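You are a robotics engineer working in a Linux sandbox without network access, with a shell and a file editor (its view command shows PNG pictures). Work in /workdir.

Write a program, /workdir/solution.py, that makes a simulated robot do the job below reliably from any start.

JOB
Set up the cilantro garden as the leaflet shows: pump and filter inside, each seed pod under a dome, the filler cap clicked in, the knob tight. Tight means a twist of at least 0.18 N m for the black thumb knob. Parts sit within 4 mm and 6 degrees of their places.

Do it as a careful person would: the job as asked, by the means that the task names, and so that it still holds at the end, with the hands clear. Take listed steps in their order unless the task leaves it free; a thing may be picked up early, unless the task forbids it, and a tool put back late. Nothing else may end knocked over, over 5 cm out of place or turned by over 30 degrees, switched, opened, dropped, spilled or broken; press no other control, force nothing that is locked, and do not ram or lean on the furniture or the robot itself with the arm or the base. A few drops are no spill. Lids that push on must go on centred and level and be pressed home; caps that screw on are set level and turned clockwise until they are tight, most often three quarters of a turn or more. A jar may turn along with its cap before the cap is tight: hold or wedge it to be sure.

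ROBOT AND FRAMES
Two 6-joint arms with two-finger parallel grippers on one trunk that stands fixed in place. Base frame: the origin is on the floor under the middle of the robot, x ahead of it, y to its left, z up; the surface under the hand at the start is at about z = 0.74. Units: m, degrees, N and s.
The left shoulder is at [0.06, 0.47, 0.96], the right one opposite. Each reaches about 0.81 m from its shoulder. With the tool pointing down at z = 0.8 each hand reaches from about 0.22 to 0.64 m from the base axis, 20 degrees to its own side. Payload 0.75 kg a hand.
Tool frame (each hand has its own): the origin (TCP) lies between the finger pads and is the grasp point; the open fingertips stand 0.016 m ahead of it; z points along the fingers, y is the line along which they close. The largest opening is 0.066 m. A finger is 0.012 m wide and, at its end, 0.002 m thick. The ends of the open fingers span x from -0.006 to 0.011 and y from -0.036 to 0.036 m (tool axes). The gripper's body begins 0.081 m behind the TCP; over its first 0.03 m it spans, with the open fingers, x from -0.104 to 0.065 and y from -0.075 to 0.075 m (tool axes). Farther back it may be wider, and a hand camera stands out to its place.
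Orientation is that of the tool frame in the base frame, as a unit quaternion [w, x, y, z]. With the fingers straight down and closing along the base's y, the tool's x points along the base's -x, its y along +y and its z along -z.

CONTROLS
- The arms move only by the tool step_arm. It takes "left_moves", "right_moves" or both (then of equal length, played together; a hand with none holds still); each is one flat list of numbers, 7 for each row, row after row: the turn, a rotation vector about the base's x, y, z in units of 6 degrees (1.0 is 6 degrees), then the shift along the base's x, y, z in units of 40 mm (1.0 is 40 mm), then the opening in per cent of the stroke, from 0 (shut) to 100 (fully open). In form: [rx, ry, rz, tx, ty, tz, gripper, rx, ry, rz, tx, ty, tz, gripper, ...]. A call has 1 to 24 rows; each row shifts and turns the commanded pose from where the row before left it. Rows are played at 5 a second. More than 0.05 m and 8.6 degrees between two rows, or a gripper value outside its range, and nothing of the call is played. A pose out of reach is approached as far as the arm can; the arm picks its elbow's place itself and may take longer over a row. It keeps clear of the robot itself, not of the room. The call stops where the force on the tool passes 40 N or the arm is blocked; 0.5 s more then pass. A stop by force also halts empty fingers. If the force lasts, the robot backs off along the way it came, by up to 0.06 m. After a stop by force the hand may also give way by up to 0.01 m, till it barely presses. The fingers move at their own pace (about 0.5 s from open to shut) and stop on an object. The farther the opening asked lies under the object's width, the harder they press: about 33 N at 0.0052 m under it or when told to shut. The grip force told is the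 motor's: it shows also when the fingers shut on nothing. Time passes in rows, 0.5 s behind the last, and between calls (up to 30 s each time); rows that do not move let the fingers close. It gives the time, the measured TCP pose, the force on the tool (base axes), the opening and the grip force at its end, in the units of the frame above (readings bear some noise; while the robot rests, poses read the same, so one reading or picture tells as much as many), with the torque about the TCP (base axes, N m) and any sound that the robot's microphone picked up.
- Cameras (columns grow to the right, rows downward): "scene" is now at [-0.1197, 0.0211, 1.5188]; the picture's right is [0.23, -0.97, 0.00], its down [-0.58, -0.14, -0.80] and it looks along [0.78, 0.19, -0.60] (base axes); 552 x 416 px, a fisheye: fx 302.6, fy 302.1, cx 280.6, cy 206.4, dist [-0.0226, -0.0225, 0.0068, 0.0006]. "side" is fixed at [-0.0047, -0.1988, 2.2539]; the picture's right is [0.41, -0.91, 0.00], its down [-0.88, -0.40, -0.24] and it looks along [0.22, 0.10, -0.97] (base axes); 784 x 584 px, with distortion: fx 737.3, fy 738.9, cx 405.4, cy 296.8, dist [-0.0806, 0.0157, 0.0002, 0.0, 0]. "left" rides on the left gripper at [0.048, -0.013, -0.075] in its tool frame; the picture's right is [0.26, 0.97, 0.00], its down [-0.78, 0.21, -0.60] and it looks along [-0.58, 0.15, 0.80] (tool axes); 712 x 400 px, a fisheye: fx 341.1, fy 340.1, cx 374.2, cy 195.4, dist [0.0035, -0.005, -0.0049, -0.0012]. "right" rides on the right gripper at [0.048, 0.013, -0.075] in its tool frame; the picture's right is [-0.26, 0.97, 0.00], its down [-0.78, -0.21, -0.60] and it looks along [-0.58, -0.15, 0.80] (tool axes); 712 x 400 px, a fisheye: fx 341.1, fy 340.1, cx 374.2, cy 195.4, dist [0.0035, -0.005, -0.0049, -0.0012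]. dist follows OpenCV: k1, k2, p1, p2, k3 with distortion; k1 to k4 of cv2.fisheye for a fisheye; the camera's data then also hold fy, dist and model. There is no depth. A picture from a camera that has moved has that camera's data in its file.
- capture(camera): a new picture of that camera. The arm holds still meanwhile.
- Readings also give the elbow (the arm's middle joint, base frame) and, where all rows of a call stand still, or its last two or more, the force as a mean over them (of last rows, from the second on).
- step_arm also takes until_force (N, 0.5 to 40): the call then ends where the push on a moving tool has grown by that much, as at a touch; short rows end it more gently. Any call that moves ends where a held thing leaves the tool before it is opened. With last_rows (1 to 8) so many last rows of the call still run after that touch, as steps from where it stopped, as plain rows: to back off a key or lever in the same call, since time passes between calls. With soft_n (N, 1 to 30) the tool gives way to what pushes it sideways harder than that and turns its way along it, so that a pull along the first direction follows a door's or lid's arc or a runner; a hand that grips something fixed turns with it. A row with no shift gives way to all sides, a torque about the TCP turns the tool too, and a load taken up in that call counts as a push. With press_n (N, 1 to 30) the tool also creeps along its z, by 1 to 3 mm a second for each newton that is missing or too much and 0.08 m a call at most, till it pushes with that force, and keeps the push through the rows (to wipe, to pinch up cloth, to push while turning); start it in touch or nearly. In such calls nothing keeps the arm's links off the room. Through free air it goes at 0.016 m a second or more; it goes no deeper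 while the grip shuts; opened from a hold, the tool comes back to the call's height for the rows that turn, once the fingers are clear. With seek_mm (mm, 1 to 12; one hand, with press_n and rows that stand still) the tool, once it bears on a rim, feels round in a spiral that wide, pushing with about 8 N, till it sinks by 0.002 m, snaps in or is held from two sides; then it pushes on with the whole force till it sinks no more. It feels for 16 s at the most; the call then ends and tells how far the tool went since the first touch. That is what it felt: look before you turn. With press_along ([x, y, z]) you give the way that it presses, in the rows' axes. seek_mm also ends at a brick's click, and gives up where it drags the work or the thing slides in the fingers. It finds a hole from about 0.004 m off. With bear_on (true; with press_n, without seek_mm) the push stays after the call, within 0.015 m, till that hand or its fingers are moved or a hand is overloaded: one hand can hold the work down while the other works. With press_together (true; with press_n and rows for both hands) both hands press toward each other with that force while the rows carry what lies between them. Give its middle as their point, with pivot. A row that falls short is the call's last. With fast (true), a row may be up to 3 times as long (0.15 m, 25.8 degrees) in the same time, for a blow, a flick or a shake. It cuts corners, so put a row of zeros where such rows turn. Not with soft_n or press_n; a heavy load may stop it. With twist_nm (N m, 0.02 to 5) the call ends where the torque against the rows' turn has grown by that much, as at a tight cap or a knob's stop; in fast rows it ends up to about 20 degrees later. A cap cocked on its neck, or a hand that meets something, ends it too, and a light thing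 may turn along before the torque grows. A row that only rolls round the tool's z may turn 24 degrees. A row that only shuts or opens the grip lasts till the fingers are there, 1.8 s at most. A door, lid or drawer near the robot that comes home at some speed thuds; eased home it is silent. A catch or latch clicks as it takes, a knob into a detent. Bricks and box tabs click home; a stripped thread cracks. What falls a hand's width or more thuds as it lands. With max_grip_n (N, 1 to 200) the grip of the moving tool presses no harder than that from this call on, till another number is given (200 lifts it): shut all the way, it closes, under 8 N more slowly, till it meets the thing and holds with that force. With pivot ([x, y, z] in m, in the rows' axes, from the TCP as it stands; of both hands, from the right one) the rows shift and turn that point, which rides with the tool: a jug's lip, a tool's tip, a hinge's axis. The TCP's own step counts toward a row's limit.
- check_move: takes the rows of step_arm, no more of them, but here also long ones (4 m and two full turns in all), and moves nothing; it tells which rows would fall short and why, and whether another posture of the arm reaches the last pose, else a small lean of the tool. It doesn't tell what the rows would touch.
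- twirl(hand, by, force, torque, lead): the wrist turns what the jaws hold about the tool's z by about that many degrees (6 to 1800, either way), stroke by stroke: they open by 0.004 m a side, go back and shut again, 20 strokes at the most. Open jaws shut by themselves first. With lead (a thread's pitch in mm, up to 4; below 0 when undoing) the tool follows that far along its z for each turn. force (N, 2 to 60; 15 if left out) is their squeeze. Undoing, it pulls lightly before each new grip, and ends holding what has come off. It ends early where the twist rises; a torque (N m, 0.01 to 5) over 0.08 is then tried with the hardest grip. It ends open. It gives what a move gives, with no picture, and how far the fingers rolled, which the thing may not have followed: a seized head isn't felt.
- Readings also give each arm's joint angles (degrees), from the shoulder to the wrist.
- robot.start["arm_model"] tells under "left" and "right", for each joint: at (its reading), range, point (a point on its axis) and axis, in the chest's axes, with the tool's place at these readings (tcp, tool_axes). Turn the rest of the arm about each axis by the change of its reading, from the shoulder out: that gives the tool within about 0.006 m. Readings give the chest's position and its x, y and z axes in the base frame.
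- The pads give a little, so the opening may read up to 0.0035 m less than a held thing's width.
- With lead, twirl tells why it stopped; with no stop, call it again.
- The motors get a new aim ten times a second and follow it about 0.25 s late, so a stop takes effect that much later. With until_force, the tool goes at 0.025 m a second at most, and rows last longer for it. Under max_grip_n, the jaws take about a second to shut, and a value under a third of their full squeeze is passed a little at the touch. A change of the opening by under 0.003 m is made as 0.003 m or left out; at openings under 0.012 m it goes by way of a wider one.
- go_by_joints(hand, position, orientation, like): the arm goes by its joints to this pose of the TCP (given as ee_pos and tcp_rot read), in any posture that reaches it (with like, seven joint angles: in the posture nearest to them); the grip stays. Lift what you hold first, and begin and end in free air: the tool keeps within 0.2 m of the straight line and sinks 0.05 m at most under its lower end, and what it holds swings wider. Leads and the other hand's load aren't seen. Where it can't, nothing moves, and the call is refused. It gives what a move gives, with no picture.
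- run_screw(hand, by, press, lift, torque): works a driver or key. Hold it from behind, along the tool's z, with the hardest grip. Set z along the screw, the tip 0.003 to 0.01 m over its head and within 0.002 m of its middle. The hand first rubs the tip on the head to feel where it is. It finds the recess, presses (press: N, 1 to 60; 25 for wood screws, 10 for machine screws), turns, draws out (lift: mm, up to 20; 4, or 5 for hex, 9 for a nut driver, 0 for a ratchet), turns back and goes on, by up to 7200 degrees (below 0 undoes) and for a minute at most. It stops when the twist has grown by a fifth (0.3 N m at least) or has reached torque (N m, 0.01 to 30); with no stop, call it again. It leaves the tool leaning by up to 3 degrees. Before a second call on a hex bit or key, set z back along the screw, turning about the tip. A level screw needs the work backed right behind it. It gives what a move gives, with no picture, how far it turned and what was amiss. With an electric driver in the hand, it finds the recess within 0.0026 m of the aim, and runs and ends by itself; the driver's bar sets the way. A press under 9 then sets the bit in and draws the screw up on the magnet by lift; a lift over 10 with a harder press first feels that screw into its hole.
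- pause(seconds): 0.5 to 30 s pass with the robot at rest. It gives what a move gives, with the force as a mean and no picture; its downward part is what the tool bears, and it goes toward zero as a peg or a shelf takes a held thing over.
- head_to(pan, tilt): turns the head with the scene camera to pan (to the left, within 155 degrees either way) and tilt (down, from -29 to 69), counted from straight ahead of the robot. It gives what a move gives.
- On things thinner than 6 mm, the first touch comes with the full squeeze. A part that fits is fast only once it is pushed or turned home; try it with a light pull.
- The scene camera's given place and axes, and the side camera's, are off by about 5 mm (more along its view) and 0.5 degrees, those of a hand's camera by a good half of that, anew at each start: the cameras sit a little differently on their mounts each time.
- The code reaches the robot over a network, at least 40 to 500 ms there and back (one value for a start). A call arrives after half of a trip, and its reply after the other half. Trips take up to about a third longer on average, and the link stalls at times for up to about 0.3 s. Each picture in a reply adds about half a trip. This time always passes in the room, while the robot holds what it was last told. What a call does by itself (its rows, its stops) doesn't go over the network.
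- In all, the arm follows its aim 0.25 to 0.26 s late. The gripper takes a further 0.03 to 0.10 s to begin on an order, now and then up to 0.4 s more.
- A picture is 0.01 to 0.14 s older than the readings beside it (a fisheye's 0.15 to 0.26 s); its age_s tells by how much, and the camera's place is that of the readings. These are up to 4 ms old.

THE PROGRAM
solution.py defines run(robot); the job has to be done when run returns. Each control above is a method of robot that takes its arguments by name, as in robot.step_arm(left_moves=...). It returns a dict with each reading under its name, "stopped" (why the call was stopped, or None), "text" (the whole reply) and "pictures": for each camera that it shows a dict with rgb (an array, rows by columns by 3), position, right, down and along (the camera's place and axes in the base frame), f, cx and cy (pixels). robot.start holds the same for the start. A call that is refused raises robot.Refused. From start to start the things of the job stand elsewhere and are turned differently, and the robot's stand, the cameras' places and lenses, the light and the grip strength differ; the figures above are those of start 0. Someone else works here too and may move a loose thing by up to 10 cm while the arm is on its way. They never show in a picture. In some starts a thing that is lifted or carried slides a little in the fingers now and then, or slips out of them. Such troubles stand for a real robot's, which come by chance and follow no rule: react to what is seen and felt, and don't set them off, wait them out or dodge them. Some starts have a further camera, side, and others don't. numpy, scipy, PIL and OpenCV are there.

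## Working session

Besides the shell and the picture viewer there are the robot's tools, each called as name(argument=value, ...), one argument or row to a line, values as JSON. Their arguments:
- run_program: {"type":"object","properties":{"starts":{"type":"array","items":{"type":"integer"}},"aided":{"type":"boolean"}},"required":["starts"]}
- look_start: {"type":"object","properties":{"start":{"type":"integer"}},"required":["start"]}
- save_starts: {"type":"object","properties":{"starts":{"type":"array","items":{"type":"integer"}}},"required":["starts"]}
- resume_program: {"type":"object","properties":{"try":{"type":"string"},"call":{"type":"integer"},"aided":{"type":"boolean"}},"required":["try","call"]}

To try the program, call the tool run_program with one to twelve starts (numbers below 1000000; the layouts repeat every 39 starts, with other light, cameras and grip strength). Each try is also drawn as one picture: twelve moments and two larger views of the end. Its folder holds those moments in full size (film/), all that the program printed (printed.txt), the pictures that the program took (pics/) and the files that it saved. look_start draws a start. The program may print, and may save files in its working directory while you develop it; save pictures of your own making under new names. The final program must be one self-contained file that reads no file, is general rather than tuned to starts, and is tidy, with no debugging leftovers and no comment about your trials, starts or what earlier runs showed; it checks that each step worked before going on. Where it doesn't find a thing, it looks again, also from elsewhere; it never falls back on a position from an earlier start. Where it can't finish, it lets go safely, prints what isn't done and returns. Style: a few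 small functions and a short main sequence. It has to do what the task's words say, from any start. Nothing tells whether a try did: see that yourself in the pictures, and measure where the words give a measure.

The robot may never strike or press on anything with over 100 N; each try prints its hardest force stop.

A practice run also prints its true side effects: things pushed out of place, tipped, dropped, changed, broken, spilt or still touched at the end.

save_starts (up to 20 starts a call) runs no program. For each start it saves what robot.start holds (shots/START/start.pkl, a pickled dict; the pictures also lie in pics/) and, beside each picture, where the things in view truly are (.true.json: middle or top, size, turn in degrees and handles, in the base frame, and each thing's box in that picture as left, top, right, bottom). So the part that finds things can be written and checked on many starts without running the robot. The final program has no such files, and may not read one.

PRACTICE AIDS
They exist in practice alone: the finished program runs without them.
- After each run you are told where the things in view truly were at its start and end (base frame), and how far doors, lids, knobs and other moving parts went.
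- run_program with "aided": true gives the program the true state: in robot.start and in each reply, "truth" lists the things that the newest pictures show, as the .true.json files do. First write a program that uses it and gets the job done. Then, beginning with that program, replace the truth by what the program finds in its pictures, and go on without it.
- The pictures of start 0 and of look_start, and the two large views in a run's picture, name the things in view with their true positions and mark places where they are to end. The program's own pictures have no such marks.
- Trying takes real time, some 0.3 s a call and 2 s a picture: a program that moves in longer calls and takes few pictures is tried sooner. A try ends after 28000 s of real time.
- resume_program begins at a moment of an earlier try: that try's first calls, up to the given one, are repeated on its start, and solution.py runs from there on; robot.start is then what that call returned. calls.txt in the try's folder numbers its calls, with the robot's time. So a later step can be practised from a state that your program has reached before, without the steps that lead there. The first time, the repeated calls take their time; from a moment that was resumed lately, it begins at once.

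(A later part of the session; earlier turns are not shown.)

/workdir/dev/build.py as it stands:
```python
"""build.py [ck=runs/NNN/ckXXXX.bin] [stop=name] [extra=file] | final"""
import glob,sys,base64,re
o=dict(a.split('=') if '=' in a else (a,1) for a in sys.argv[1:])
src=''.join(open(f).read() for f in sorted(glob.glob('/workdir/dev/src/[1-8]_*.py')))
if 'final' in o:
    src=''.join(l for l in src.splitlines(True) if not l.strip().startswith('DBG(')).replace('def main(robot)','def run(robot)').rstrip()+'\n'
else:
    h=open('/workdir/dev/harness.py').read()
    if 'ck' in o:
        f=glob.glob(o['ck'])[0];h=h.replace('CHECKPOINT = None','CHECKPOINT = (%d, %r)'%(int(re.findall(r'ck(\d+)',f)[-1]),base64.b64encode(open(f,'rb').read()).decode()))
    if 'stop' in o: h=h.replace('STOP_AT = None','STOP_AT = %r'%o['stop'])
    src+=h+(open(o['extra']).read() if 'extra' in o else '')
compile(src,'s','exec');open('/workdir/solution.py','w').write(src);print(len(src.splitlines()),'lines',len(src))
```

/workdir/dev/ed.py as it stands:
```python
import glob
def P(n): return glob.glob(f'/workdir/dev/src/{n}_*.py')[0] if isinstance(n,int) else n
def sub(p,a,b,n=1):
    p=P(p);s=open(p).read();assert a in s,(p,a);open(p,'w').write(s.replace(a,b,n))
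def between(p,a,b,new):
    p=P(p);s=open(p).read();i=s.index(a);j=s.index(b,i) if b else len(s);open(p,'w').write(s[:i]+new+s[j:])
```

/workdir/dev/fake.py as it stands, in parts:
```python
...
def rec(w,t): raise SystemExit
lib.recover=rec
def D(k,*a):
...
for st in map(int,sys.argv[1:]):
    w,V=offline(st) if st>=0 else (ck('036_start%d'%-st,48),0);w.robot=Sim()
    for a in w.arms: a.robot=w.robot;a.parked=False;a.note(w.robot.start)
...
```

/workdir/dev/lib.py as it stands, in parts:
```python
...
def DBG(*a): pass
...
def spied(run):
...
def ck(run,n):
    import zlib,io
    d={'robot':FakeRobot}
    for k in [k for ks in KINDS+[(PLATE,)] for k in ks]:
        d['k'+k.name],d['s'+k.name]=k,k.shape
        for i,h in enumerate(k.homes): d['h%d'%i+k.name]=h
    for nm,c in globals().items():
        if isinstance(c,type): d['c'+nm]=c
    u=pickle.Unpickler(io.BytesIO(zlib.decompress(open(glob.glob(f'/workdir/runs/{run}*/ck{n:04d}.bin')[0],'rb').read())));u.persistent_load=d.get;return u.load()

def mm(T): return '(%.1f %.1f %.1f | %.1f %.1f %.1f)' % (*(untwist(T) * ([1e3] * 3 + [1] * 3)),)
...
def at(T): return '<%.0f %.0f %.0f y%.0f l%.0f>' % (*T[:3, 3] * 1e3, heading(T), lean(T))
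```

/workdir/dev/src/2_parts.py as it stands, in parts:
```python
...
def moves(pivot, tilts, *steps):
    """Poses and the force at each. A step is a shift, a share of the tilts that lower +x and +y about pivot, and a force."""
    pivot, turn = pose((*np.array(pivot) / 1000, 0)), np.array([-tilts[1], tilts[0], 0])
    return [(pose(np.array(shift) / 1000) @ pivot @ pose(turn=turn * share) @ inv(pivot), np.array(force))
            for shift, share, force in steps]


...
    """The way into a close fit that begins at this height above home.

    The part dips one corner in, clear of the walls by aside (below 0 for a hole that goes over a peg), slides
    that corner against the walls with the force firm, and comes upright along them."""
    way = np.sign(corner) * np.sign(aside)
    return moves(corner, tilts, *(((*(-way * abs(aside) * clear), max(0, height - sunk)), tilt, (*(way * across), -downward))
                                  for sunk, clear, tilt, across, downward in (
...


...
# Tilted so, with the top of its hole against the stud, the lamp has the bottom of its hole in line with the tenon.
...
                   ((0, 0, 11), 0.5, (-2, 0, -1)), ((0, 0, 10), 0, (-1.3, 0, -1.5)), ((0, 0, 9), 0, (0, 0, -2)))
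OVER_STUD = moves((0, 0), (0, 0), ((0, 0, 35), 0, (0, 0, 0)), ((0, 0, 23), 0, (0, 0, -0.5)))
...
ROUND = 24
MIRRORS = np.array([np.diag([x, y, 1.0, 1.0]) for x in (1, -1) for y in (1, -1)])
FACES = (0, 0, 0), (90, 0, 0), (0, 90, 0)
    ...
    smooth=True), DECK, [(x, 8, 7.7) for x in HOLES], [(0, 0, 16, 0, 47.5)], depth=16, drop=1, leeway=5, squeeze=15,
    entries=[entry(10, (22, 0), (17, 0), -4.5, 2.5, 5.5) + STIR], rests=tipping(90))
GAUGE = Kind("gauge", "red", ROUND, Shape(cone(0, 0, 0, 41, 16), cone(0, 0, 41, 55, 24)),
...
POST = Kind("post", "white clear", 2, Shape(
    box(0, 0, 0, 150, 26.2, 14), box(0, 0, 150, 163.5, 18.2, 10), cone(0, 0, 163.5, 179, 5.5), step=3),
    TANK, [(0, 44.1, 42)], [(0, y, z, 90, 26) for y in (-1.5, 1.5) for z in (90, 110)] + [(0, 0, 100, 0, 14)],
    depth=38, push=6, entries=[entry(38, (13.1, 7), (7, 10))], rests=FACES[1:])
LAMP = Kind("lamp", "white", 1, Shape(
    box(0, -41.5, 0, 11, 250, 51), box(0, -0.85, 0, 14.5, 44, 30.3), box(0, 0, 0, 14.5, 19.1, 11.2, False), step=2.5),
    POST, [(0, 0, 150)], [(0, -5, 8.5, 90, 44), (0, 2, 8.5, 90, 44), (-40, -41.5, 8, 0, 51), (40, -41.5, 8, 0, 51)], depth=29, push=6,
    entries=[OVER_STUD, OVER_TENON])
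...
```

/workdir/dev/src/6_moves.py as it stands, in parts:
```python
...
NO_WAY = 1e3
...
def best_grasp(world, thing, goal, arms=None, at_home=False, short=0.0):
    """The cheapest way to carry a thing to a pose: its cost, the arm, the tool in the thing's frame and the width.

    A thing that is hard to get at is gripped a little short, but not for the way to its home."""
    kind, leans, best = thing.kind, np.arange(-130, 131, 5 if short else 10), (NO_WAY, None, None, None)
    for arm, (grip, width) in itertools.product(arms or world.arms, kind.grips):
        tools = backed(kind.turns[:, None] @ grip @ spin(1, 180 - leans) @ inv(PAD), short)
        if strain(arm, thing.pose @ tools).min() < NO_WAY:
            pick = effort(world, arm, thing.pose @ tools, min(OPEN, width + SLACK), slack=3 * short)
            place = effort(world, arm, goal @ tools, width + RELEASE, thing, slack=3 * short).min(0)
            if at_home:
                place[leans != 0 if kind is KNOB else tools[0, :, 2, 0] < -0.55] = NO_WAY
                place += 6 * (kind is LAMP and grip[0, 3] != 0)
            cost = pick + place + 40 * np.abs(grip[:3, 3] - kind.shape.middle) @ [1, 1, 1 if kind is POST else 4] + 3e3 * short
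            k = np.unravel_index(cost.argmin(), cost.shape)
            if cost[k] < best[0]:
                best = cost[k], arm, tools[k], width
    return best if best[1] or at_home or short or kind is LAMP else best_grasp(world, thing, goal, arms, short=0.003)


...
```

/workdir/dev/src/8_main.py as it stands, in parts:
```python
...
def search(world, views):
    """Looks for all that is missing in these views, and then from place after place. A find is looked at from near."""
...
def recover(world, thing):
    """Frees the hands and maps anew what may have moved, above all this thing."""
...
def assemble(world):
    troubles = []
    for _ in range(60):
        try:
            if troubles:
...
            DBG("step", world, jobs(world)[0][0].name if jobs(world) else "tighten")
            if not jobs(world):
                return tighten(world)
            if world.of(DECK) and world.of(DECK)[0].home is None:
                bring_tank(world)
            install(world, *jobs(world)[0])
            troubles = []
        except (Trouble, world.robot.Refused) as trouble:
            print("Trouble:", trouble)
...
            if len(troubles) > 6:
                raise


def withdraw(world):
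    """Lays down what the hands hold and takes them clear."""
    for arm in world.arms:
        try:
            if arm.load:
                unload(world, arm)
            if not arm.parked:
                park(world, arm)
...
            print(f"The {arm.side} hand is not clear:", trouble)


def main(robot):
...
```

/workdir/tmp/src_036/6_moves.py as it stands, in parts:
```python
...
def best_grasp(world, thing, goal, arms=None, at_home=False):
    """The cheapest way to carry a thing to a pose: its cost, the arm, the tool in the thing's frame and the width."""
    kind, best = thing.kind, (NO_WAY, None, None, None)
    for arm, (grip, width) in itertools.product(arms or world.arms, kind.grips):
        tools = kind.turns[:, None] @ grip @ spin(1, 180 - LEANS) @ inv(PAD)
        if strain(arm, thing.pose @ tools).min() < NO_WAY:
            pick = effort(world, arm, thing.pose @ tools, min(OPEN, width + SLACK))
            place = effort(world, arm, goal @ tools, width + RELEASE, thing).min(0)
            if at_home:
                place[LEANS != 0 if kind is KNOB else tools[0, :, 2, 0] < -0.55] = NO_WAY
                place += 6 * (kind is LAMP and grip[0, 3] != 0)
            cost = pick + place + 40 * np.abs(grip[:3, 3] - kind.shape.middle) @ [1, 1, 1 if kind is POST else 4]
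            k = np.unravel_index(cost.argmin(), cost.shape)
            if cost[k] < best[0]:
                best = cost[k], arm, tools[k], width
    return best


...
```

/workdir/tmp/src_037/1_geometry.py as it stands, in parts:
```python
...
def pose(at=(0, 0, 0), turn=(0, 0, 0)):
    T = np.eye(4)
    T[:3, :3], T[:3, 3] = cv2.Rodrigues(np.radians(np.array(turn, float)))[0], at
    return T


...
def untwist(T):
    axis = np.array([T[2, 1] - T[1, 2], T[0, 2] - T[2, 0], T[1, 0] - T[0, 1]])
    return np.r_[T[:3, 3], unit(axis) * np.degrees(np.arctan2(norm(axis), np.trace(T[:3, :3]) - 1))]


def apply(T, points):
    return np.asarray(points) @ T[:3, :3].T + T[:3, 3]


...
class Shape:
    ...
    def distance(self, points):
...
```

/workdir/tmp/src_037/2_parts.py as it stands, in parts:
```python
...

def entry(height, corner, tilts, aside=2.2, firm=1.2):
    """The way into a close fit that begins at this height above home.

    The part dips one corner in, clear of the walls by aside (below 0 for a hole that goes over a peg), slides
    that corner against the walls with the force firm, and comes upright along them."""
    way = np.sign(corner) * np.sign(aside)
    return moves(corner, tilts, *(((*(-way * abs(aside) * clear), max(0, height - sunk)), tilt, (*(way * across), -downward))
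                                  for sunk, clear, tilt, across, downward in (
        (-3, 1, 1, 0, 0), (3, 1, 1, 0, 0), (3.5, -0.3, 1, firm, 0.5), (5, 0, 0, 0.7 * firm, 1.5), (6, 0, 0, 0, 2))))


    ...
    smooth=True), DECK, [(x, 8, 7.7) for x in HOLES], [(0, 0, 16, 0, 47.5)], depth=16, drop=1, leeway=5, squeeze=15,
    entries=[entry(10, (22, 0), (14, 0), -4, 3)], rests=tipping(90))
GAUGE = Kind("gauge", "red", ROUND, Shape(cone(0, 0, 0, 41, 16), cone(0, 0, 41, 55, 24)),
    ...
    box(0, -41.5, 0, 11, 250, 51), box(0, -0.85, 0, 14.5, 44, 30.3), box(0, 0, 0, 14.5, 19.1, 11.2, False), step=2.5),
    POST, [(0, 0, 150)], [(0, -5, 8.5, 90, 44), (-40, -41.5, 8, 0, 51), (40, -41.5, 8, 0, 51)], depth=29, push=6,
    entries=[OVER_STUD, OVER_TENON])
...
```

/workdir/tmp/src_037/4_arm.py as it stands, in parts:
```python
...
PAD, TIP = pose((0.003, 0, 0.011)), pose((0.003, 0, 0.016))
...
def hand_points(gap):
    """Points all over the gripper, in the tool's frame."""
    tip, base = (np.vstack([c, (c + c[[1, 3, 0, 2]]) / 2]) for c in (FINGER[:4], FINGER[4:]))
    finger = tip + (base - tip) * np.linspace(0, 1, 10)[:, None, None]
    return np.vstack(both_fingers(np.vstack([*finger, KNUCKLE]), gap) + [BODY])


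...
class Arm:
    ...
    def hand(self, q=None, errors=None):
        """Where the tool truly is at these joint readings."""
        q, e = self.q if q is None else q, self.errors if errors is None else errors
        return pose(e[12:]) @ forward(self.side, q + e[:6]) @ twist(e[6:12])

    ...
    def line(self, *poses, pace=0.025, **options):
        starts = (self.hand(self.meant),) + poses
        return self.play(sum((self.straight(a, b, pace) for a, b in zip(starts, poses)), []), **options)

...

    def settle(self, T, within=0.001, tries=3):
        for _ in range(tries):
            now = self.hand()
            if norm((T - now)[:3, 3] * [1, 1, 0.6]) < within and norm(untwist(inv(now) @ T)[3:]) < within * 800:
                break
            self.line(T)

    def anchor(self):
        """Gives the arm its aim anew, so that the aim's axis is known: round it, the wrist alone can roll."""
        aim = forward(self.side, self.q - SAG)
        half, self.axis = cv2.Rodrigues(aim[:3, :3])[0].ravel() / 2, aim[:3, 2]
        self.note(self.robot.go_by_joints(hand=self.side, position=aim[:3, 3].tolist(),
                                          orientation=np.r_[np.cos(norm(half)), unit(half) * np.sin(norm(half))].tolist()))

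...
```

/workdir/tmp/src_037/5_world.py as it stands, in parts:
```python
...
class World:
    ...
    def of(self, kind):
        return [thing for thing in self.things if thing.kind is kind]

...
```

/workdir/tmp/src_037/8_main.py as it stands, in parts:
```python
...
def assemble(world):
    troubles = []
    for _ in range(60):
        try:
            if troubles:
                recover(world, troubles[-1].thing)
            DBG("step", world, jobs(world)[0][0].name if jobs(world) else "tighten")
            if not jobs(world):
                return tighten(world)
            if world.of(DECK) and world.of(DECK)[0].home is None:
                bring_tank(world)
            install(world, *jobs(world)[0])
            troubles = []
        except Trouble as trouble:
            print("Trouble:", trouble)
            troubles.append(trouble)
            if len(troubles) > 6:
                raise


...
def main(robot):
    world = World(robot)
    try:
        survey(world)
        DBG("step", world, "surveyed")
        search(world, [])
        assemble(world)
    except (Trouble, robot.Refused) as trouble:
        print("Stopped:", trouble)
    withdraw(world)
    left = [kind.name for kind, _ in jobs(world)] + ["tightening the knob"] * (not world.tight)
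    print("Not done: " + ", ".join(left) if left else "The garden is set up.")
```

```bash
cd /workdir/dev; . ~/.env; grep -c draw_near src/6*; python - <<'E'
from ed import *
between(2,'OVER_TENON = ','OVER_STUD','''OVER_TENON = moves((0, 0), (14, 11), ((3.5, 0, 22), 1, (0.7, 1.2, 0)), ((3.7, 0, 14.5), 1, (0.7, 1.5, 0)),
                   ((3, 0, 13.5), 1, (0, 1.3, -0.5)), ((2, -1.5, 13), 0.9, (0, -1.3, -0.7)), ((0, 0, 13), 0.9, (-2, 0, -0.7)),
                   ((0, 0, 11), 0.5, (-2, 0, -1)), ((0, 0, 10), 0, (-1.3, 0, -1.5)), ((0, 0, 9), 0, (0, 0, -2)))
''')
sub(2,'''ROUND = 24
''','''STIR = moves((0, 0), (0, 0), *(((2.5 * x, 2.5 * y, 4), 0, (2 * x, 2 * y, -1.5))
                               for x, y in ((1, 0), (0.5, 1), (-0.5, 1), (-0.5, -1), (0.5, -1), (1, 0), (0, 0))))
ROUND = 24
''')
sub(2,'''def entry(height, corner, tilts, aside=2.2, firm=1.2):''','''def entry(height, corner, tilts, aside=2.2, firm=1.2, dip=3.0):''')
sub(2,'''        (-3, 1, 1, 0, 0), (3, 1, 1, 0, 0), (3.5, -0.3, 1, firm, 0.5), (5, 0, 0, 0.7 * firm, 1.5), (6, 0, 0, 0, 2))))''',
'''        (-3, 1, 1, 0, 0), (dip, 1, 1, 0, 0), (dip + 0.5, -0.3, 1, firm, 0.5), (5, 0, 0, 0.7 * firm, 1.5), (6, 0, 0, 0, 2))))''')
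sub(2,'''entries=[entry(10, (22, 0), (14, 0), -4, 3)]''','''entries=[entry(10, (22, 0), (17, 0), -4.5, 2.5, 5.5) + STIR]''')
sub(2,'''[(0, -5, 8.5, 90, 44), (-40''','''[(0, -5, 8.5, 90, 44), (0, 2, 8.5, 90, 44), (-40''')
sub(8,'''        except Trouble as trouble:
            print("Trouble:", trouble)
            troubles.append(trouble)
            if len(troubles) > 6:
                raise
''','''        except (Trouble, world.robot.Refused) as trouble:
            print("Trouble:", trouble)
            troubles.append(getattr(trouble, "thing", None))
            if len(troubles) > 6:
                raise
''')
sub(8,'recover(world, troubles[-1].thing)','recover(world, troubles[-1])')
sub(8,'''    except (Trouble, robot.Refused) as trouble:
        print("Stopped:", trouble)
''','''    except Exception as trouble:
        DBG("error", traceback.format_exc())
        print("Stopped:", trouble)
''')
sub(8,'''        except (Trouble, world.robot.Refused) as trouble:
            print(f"The {arm.side} hand''','''        except Exception as trouble:
            print(f"The {arm.side} hand''')
E
cat > t13.py <<'E'
from lib import *
for run,n in (('038_start22',553),('037_start52',None),('037_start20',None),('037_start51',None)):
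    if n is None:
        import re
        n=int([l for l in open(f'../runs/{run}/log.txt') if '===== lamp' in l][0].split()[0])
    w=ck(run,n);th=w.of(LAMP)[0];goal=w.of(POST)[0].pose@LAMP.homes[0]
    c,arm,tool,wd=best_grasp(w,th,goal,at_home=True);print(run,at(th.pose),'%.1f'%c,mm(tool@PAD),at(th.pose@tool))
    pts=hand_points(.05);P=apply(th.pose@tool,hand_points(.056));print('  hood clear %.1f'%(th.distance(P).min()*1e3))
E
python t13.py
```

```text
2
038_start22 <630 126 740 y-98 l0> 6.4 (0.0 -5.0 8.5 | -116.4 -116.4 -20.5) <619 128 758 y-8 l160>
  hood clear 3.2
037_start52 <638 285 740 y177 l0> 6.4 (0.0 -5.0 8.5 | -116.4 -116.4 -20.5) <639 297 758 y-93 l160>
  hood clear 3.2
037_start20 <669 221 740 y-122 l0> 6.4 (0.0 -5.0 8.5 | -116.4 116.4 20.5) <664 224 760 y148 l160>
  hood clear 1.2
037_start51 <620 264 740 y100 l0> 5.2 (0.0 -5.0 8.5 | 122.0 122.0 -10.7) <626 265 760 y-170 l170>
  hood clear 4.3
```

```bash
cd /workdir/dev; . ~/.env; python - <<'E'
from lib import *
import re
def sh(run,a,b,side='left'):
    S=spied(run+'/')
    for n in range(a,b+1):
        r=S[n]
        if side+'_ee_pos' in r: print(n,r['head'].split(' ',4)[4][:40],r[side+'_ee_pos'],r[side+'_joint angles'],r[side+'_force'],r[side+'_finger_gap'],re.findall(r'[^|]*(?:reach|stopped)[^|]*',r['text']))
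sh('038_start22',558,565)
n=int([l for l in open('../runs/037_start52/log.txt') if re.search('grip +lamp',l)][0].split()[0]);sh('037_start52',n-6,n+1)
E
```

```text
558 step_arm {'left_moves': 1} [0.6084, 0.1158, 0.8037] [36.0, 60.8, 0.0, 42.1, -12.4, 57.3, -147.9] [-5.7, 3.1, 1.2] 0.0558 []
559 step_arm {'left_moves': 1} [0.608, 0.1194, 0.7864] [35.9, 62.8, 0.0, 41.1, -12.8, 57.5, -147.9] [-5.0, 4.1, 0.3] 0.0558 []
560 step_arm {'left_moves': 4} [0.6158, 0.1157, 0.7648] [35.7, 67.6, 0.0, 35.7, -12.5, 57.6, -148.4] [-6.3, 4.1, 5.0] 0.0559 []
561 step_arm {'left_moves': 1} [0.617, 0.115, 0.7646] [35.7, 68.0, 0.0, 35.1, -12.4, 57.6, -148.4] [-4.9, 3.1, 8.2] 0.0559 []
562 step_arm {'left_moves': 1} [0.619, 0.1141, 0.7645] [35.6, 68.9, 0.0, 33.2, -12.2, 58.5, -148.7] [-2.2, 0.2, 11.8] 0.0559 []
563 step_arm {'left_moves': 1} [0.619, 0.1141, 0.7644] [35.6, 68.5, 0.0, 34.2, -12.3, 57.7, -148.7] [0.8, -5.0, 16.1] 0.0558 []
564 step_arm {'left_moves': 1, 'max_grip_n': [0.6197, 0.1153, 0.7646] [35.5, 68.4, 0.0, 34.3, -12.4, 57.6, -148.9] [-0.8, -0.3, 14.6] 0.0433 []
565 step_arm {'left_moves': 4} [0.6131, 0.1254, 0.7675] [35.0, 67.9, 0.0, 34.1, -11.5, 61.6, -149.7] [2.7, -1.2, -2.5] 0.0433 []
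594 step_arm {'left_moves': 1} [0.6326, 0.3006, 0.7799] [11.8, 64.2, 0.0, 38.0, 14.5, 76.5, 90.2] [5.9, -2.0, -1.8] 0.0561 []
595 step_arm {'left_moves': 4} [0.6341, 0.2905, 0.7575] [12.7, 66.9, 0.0, 37.0, 14.8, 74.0, 89.9] [-7.2, 2.4, 8.0] 0.0564 []
596 step_arm {'left_moves': 1} [0.6353, 0.29, 0.7573] [12.7, 67.6, 0.0, 35.7, 14.9, 74.7, 90.2] [-6.1, 3.4, 12.3] 0.0561 []
597 step_arm {'left_moves': 1} [0.6355, 0.2901, 0.757] [12.7, 67.7, 0.0, 35.6, 14.9, 74.7, 90.5] [-6.1, 4.3, 19.5] 0.0564 []
598 step_arm {'left_moves': 1} [0.6355, 0.2901, 0.7571] [12.7, 67.1, 0.0, 36.6, 15.0, 73.8, 90.1] [1.7, 2.3, 22.8] 0.0564 []
599 step_arm {'left_moves': 1, 'max_grip_n': [0.6355, 0.2893, 0.7567] [12.7, 67.1, 0.0, 36.9, 15.0, 73.5, 90.0] [3.4, 0.6, 22.4] 0.0435 []
600 step_arm {'left_moves': 3} [0.627, 0.2911, 0.7609] [13.0, 65.9, 0.0, 38.1, 14.0, 75.3, 90.5] [5.9, -1.8, -2.6] 0.0435 []
```

```bash
cd /workdir/dev; . ~/.env; python - <<'E'
from ed import *
sub(2,'[(0, -5, 8.5, 90, 44), (0, 2, 8.5, 90, 44), (-40','[(0, -4, 8.5, 90, 44), (0, 3, 8.5, 90, 44), (-40')
sub(4,'np.linspace(0, 1, 10)[:, None, None]','np.linspace(0, 1, 11)[:, None, None] ** 1.5')
between(4,'    def settle(','    def anchor','''    def settle(self, T, within=0.001, tries=3):
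        """Corrects the aim till the tool is at T, but not against something that it has landed on."""
        before = 1
        for _ in range(tries):
            miss = untwist(inv(self.hand()) @ T)
            if norm(miss[:3] * [1, 1, 0.6]) < within and norm(miss[3:]) < within * 800 or miss[2] > max(0.004, before - 0.001):
                break
            self.line(T)
            before = miss[2]

''')
E
python t13.py; grep -n "arm.line(backed(seen @ tool, 0.002" -B3 -A3 src/6*
```

```text
038_start22 <630 126 740 y-98 l0> 6.6 (0.0 -4.0 8.5 | -110.4 -110.4 -29.6) <618 128 757 y-8 l150>
  hood clear 1.5
037_start52 <638 285 740 y177 l0> 6.8 (0.0 3.0 8.5 | -116.4 -116.4 -20.5) <638 289 758 y-93 l160>
  hood clear 5.2
037_start20 <669 221 740 y-122 l0> 6.3 (0.0 -4.0 8.5 | -116.4 116.4 20.5) <665 224 760 y148 l160>
  hood clear 2.4
037_start51 <620 264 740 y100 l0> 5.2 (0.0 3.0 8.5 | -18.8 18.8 0.0) <614 263 760 y10 l180>
  hood clear 6.0
180-    arm.opening = min(100, 100 * (width + SLACK) / OPEN)
181-    arm.line(backed(seen @ tool, 0.03))
182-    arm.settle(backed(seen @ tool, 0.03), 0.002, 1)
183:    arm.line(backed(seen @ tool, 0.002), pace=0.012)
184-    arm.settle(seen @ tool, 0.0013)
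185-    arm.spread(0, max_grip_n=thing.kind.squeeze)
186-    DBG("grip", arm, thing, seen @ tool)
```

```bash
cd /workdir/dev; . ~/.env; python - <<'E'
from ed import *
sub(2,'[(0, -4, 8.5, 90, 44), (0, 3, 8.5, 90, 44), (-40','[(0, -4, 8.5, 90, 44), (-40')
sub(6,'''    kind, leans, best = thing.kind, np.arange(-130, 131, 5 if short else 10), (NO_WAY, None, None, None)
''','''    kind, best = thing.kind, (NO_WAY, None, None, None)
    leans = np.array([-10, 0, 10]) if kind is LAMP else np.arange(-130, 131, 5 if short else 10)
''')
E
python t13.py 2>&1 | tail -3; sed -i 's/^lib.recover=rec/def rec2(w,t):\n    if t is not None and t not in w.things and t.kind is LAMP: w.things.append(t);print("DRAWN",at(t.pose),end=" ")\n    else: raise SystemExit\nlib.recover=rec2/' fake.py; sed -i "s/ck('036_start%d'%-st,48)/ck('03[67]_start%d\/'%-st,48)/" fake.py; sed -i 's#runs/{run}\*/ck#runs/{run}/../*/ck#' /dev/null; timeout 550 python fake.py -22 -55 -20 -52 -51 2>&1 | cut -c1-900
```

```text
    c,arm,tool,wd=best_grasp(w,th,goal,at_home=True);print(run,at(th.pose),'%.1f'%c,mm(tool@PAD),at(th.pose@tool))
                                                                                       ~~~~^~~~
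ValueError: matmul: Input operand 0 does not have enough dimensions (has 0, gufunc core with signature (n?,k),(k,m?)->(n?,m?) requires 1)
Traceback (most recent call last):
  File "/workdir/dev/fake.py", line 42, in <module>
    w,V=offline(st) if st>=0 else (ck('03[67]_start%d/'%-st,48),0);w.robot=Sim()
                                   ~~^^^^^^^^^^^^^^^^^^^^^^^^^^
  File "/workdir/dev/lib.py", line 58, in ck
    u=pickle.Unpickler(io.BytesIO(zlib.decompress(open(glob.glob(f'/workdir/runs/{run}*/ck{n:04d}.bin')[0],'rb').read())));u.persistent_load=d.get;return u.load()
                                                       ~~~~~~~~~~~~~~~~~~~~~~~~~~~~~~~~~~~~~~~~~~~~~~~~^^^
IndexError: list index out of rangesed: couldn't edit /dev/null: not a regular file
```

```bash
cd /workdir/dev; . ~/.env; sed -i "s#ck('03\[67\]_start%d/'%-st,48)#ck('03[679]_start%d'%-st,48)#" fake.py; timeout 570 python fake.py -22 -55 -20 -52 -51 2>&1 | cut -c1-900
```

```text
deckL2.6 ASIDE cap l pumpL1.1 filtL2.8 deckL2.6 baskR2.3 baskR4.7 baskR2.3 baskR3.3 podR2.6 podR5.1 podR2.6 podR4.1 domeR0.8 domeR2.9 domeR1.0 domeR1.7 gaugL2.1 capL2.2 postL8.6 lampNone1000.0 Trouble: the lamp had to be drawn nearer
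DRAWN <618 119 740 y-98 l0> lampL12.0 [rise 0.24 bow 0.12 clear 0.004 beyond 0] PEEK [ 0.035 -0.04  -0.03 ] -1.02 knobL4.4 PEEK [0.   0.04 0.  ] -1.08 
 -22 calls 373 sim 726 cpu 32
deckR2.6 ASIDE cap l ASIDE filter l ASIDE pump l pumpL0.6 filtL2.8 deckL2.6 baskR2.3 baskR5.1 baskR3.0 baskR6.9 podR2.6 podR5.5 podR2.6 podR4.5 domeR0.8 domeR3.0 domeR0.9 domeR6.9 gaugL2.1 capL2.2 postNone1000.0 ASIDE post l postL7.4 lampNone1000.0 Trouble: the lamp had to be drawn nearer
DRAWN <646 224 740 y-122 l0> lampL13.0 PEEK [ 0.    -0.065 -0.03 ] -0.98 knobL2.3 PEEK [0.   0.04 0.  ] -1.09 
 -55 calls 428 sim 816 cpu 43
deckR2.6 ASIDE post l ASIDE cap l ASIDE filter l pumpL0.8 filtL2.8 deckL2.6 baskR4.8 baskR2.3 baskR3.3 baskR2.3 podR5.2 podR2.6 podR3.6 podR2.6 domeR2.9 domeR0.8 domeR1.7 domeR0.8 gaugL4.8 capL2.1 postL8.4 lampNone1000.0 Trouble: the lamp had to be drawn nearer
DRAWN <604 247 740 y-122 l0> lampL3.6 PEEK [ 0.    -0.065 -0.03 ] -0.97 knobL2.1 PEEK [0.   0.04 0.  ] -1.10 
 -20 calls 423 sim 790 cpu 50
deckL2.6 ASIDE pod r pumpL0.6 filtL3.0 deckL2.6 baskR5.3 baskR2.5 baskR4.0 baskNone1000.0 ASIDE basket r baskR2.3 podR5.7 podR2.6 podR3.6 podR2.6 domeR3.1 domeR0.8 domeR1.7 domeR1.3 gaugL4.1 capL2.1 postL8.2 lampL9.9 PEEK [-0.035 -0.04   0.   ] -1.01 knobL2.1 PEEK [0.   0.04 0.  ] -1.10 
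 -52 calls 390 sim 756 cpu 34
deckR2.6 ASIDE cap l ASIDE pump l pumpL0.6 filtL3.0 deckL2.6 baskR2.3 baskR4.8 baskR2.3 baskR3.3 podR2.6 podR5.2 podR3.0 podR5.4 domeR0.8 domeR3.0 domeR0.8 domeR1.7 gaugL2.1 capL2.2 postL7.4 lampL5.3 PEEK [-0.035 -0.04  -0.03 ] -1.00 knobL4.3 [rise 0.00 bow 0.12 clear 0.023 beyond 0] PEEK [-0.035  0.     0.   ] -1.12 
 -51 calls 388 sim 751 cpu 32
```

```bash
cd /workdir/dev; . ~/.env; python - <<'E'
from ed import *
sub(6,'''                place += 6 * (kind is LAMP and grip[0, 3] != 0)
''','''                place += NO_WAY * (kind is LAMP and grip[0, 3] != 0)
''')
E
timeout 570 python fake.py -22 -55 -52 -15 -53 -51 -86 2>&1 | sed -E 's/^.*(post[LN])/\1/' | cut -c1-400
```

```text
postL8.6 lampNone1000.0 Trouble: the lamp had to be drawn nearer
DRAWN <618 119 740 y-98 l0> lampNone1000.0 ASIDE lamp l lampL2.7 PEEK [-0.035 -0.04  -0.03 ] -0.96 knobL4.4 PEEK [0.   0.04 0.  ] -1.08 
 -22 calls 388 sim 750 cpu 38
postL7.4 lampNone1000.0 Trouble: the lamp had to be drawn nearer
DRAWN <646 224 740 y-122 l0> lampNone1000.0 ASIDE lamp l lampL2.7 PEEK [-0.035 -0.04  -0.03 ] -1.03 knobL2.3 PEEK [0.   0.04 0.  ] -1.09 
 -55 calls 445 sim 854 cpu 52
postL8.2 lampNone1000.0 ASIDE lamp l lampL2.7 PEEK [ 0.    -0.065 -0.03 ] -0.98 knobL2.1 PEEK [0.   0.04 0.  ] -1.10 
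 -52 calls 405 sim 780 cpu 36
postL7.4 lampNone1000.0 ASIDE lamp l lampL2.7 PEEK [-0.08  0.   -0.03] -0.96 knobL2.3 PEEK [0.   0.04 0.  ] -1.08 
 -15 calls 386 sim 716 cpu 41
postL7.7 lampNone1000.0 ASIDE lamp l lampL2.7 PEEK [-0.08  0.   -0.03] -0.97 knobL2.7 PEEK [-0.035  0.     0.   ] -1.13 
 -53 calls 448 sim 848 cpu 48
postL7.4 lampL5.3 PEEK [-0.035 -0.04  -0.03 ] -1.00 knobL4.3 [rise 0.00 bow 0.12 clear 0.023 beyond 0] PEEK [-0.035  0.     0.   ] -1.12 
 -51 calls 388 sim 751 cpu 36
Traceback (most recent call last):
  File "/workdir/dev/fake.py", line 42, in <module>
    w,V=offline(st) if st>=0 else (ck('03[679]_start%d'%-st,48),0);w.robot=Sim()
                                   ~~^^^^^^^^^^^^^^^^^^^^^^^^^^
  File "/workdir/dev/lib.py", line 58, in ck
    u=pickle.Unpickler(io.BytesIO(zlib.decompress(open(glob.glob(f'/workdir/runs/{run}*/ck{n:04d}.bin')[0],'rb').read())));u.persistent_load=d.get;return u.load()
                                                       ~~~~~~~~~~~~~~~~~~~~~~~~~~~~~~~~~~~~~~~~~~~~~~~~^^^
IndexError: list index out of range
```

```bash
cd /workdir/dev; . ~/.env; python build.py; rm -rf ../tmp/src_039; cp -r src ../tmp/src_039
```

```text
1905 lines 98512
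```

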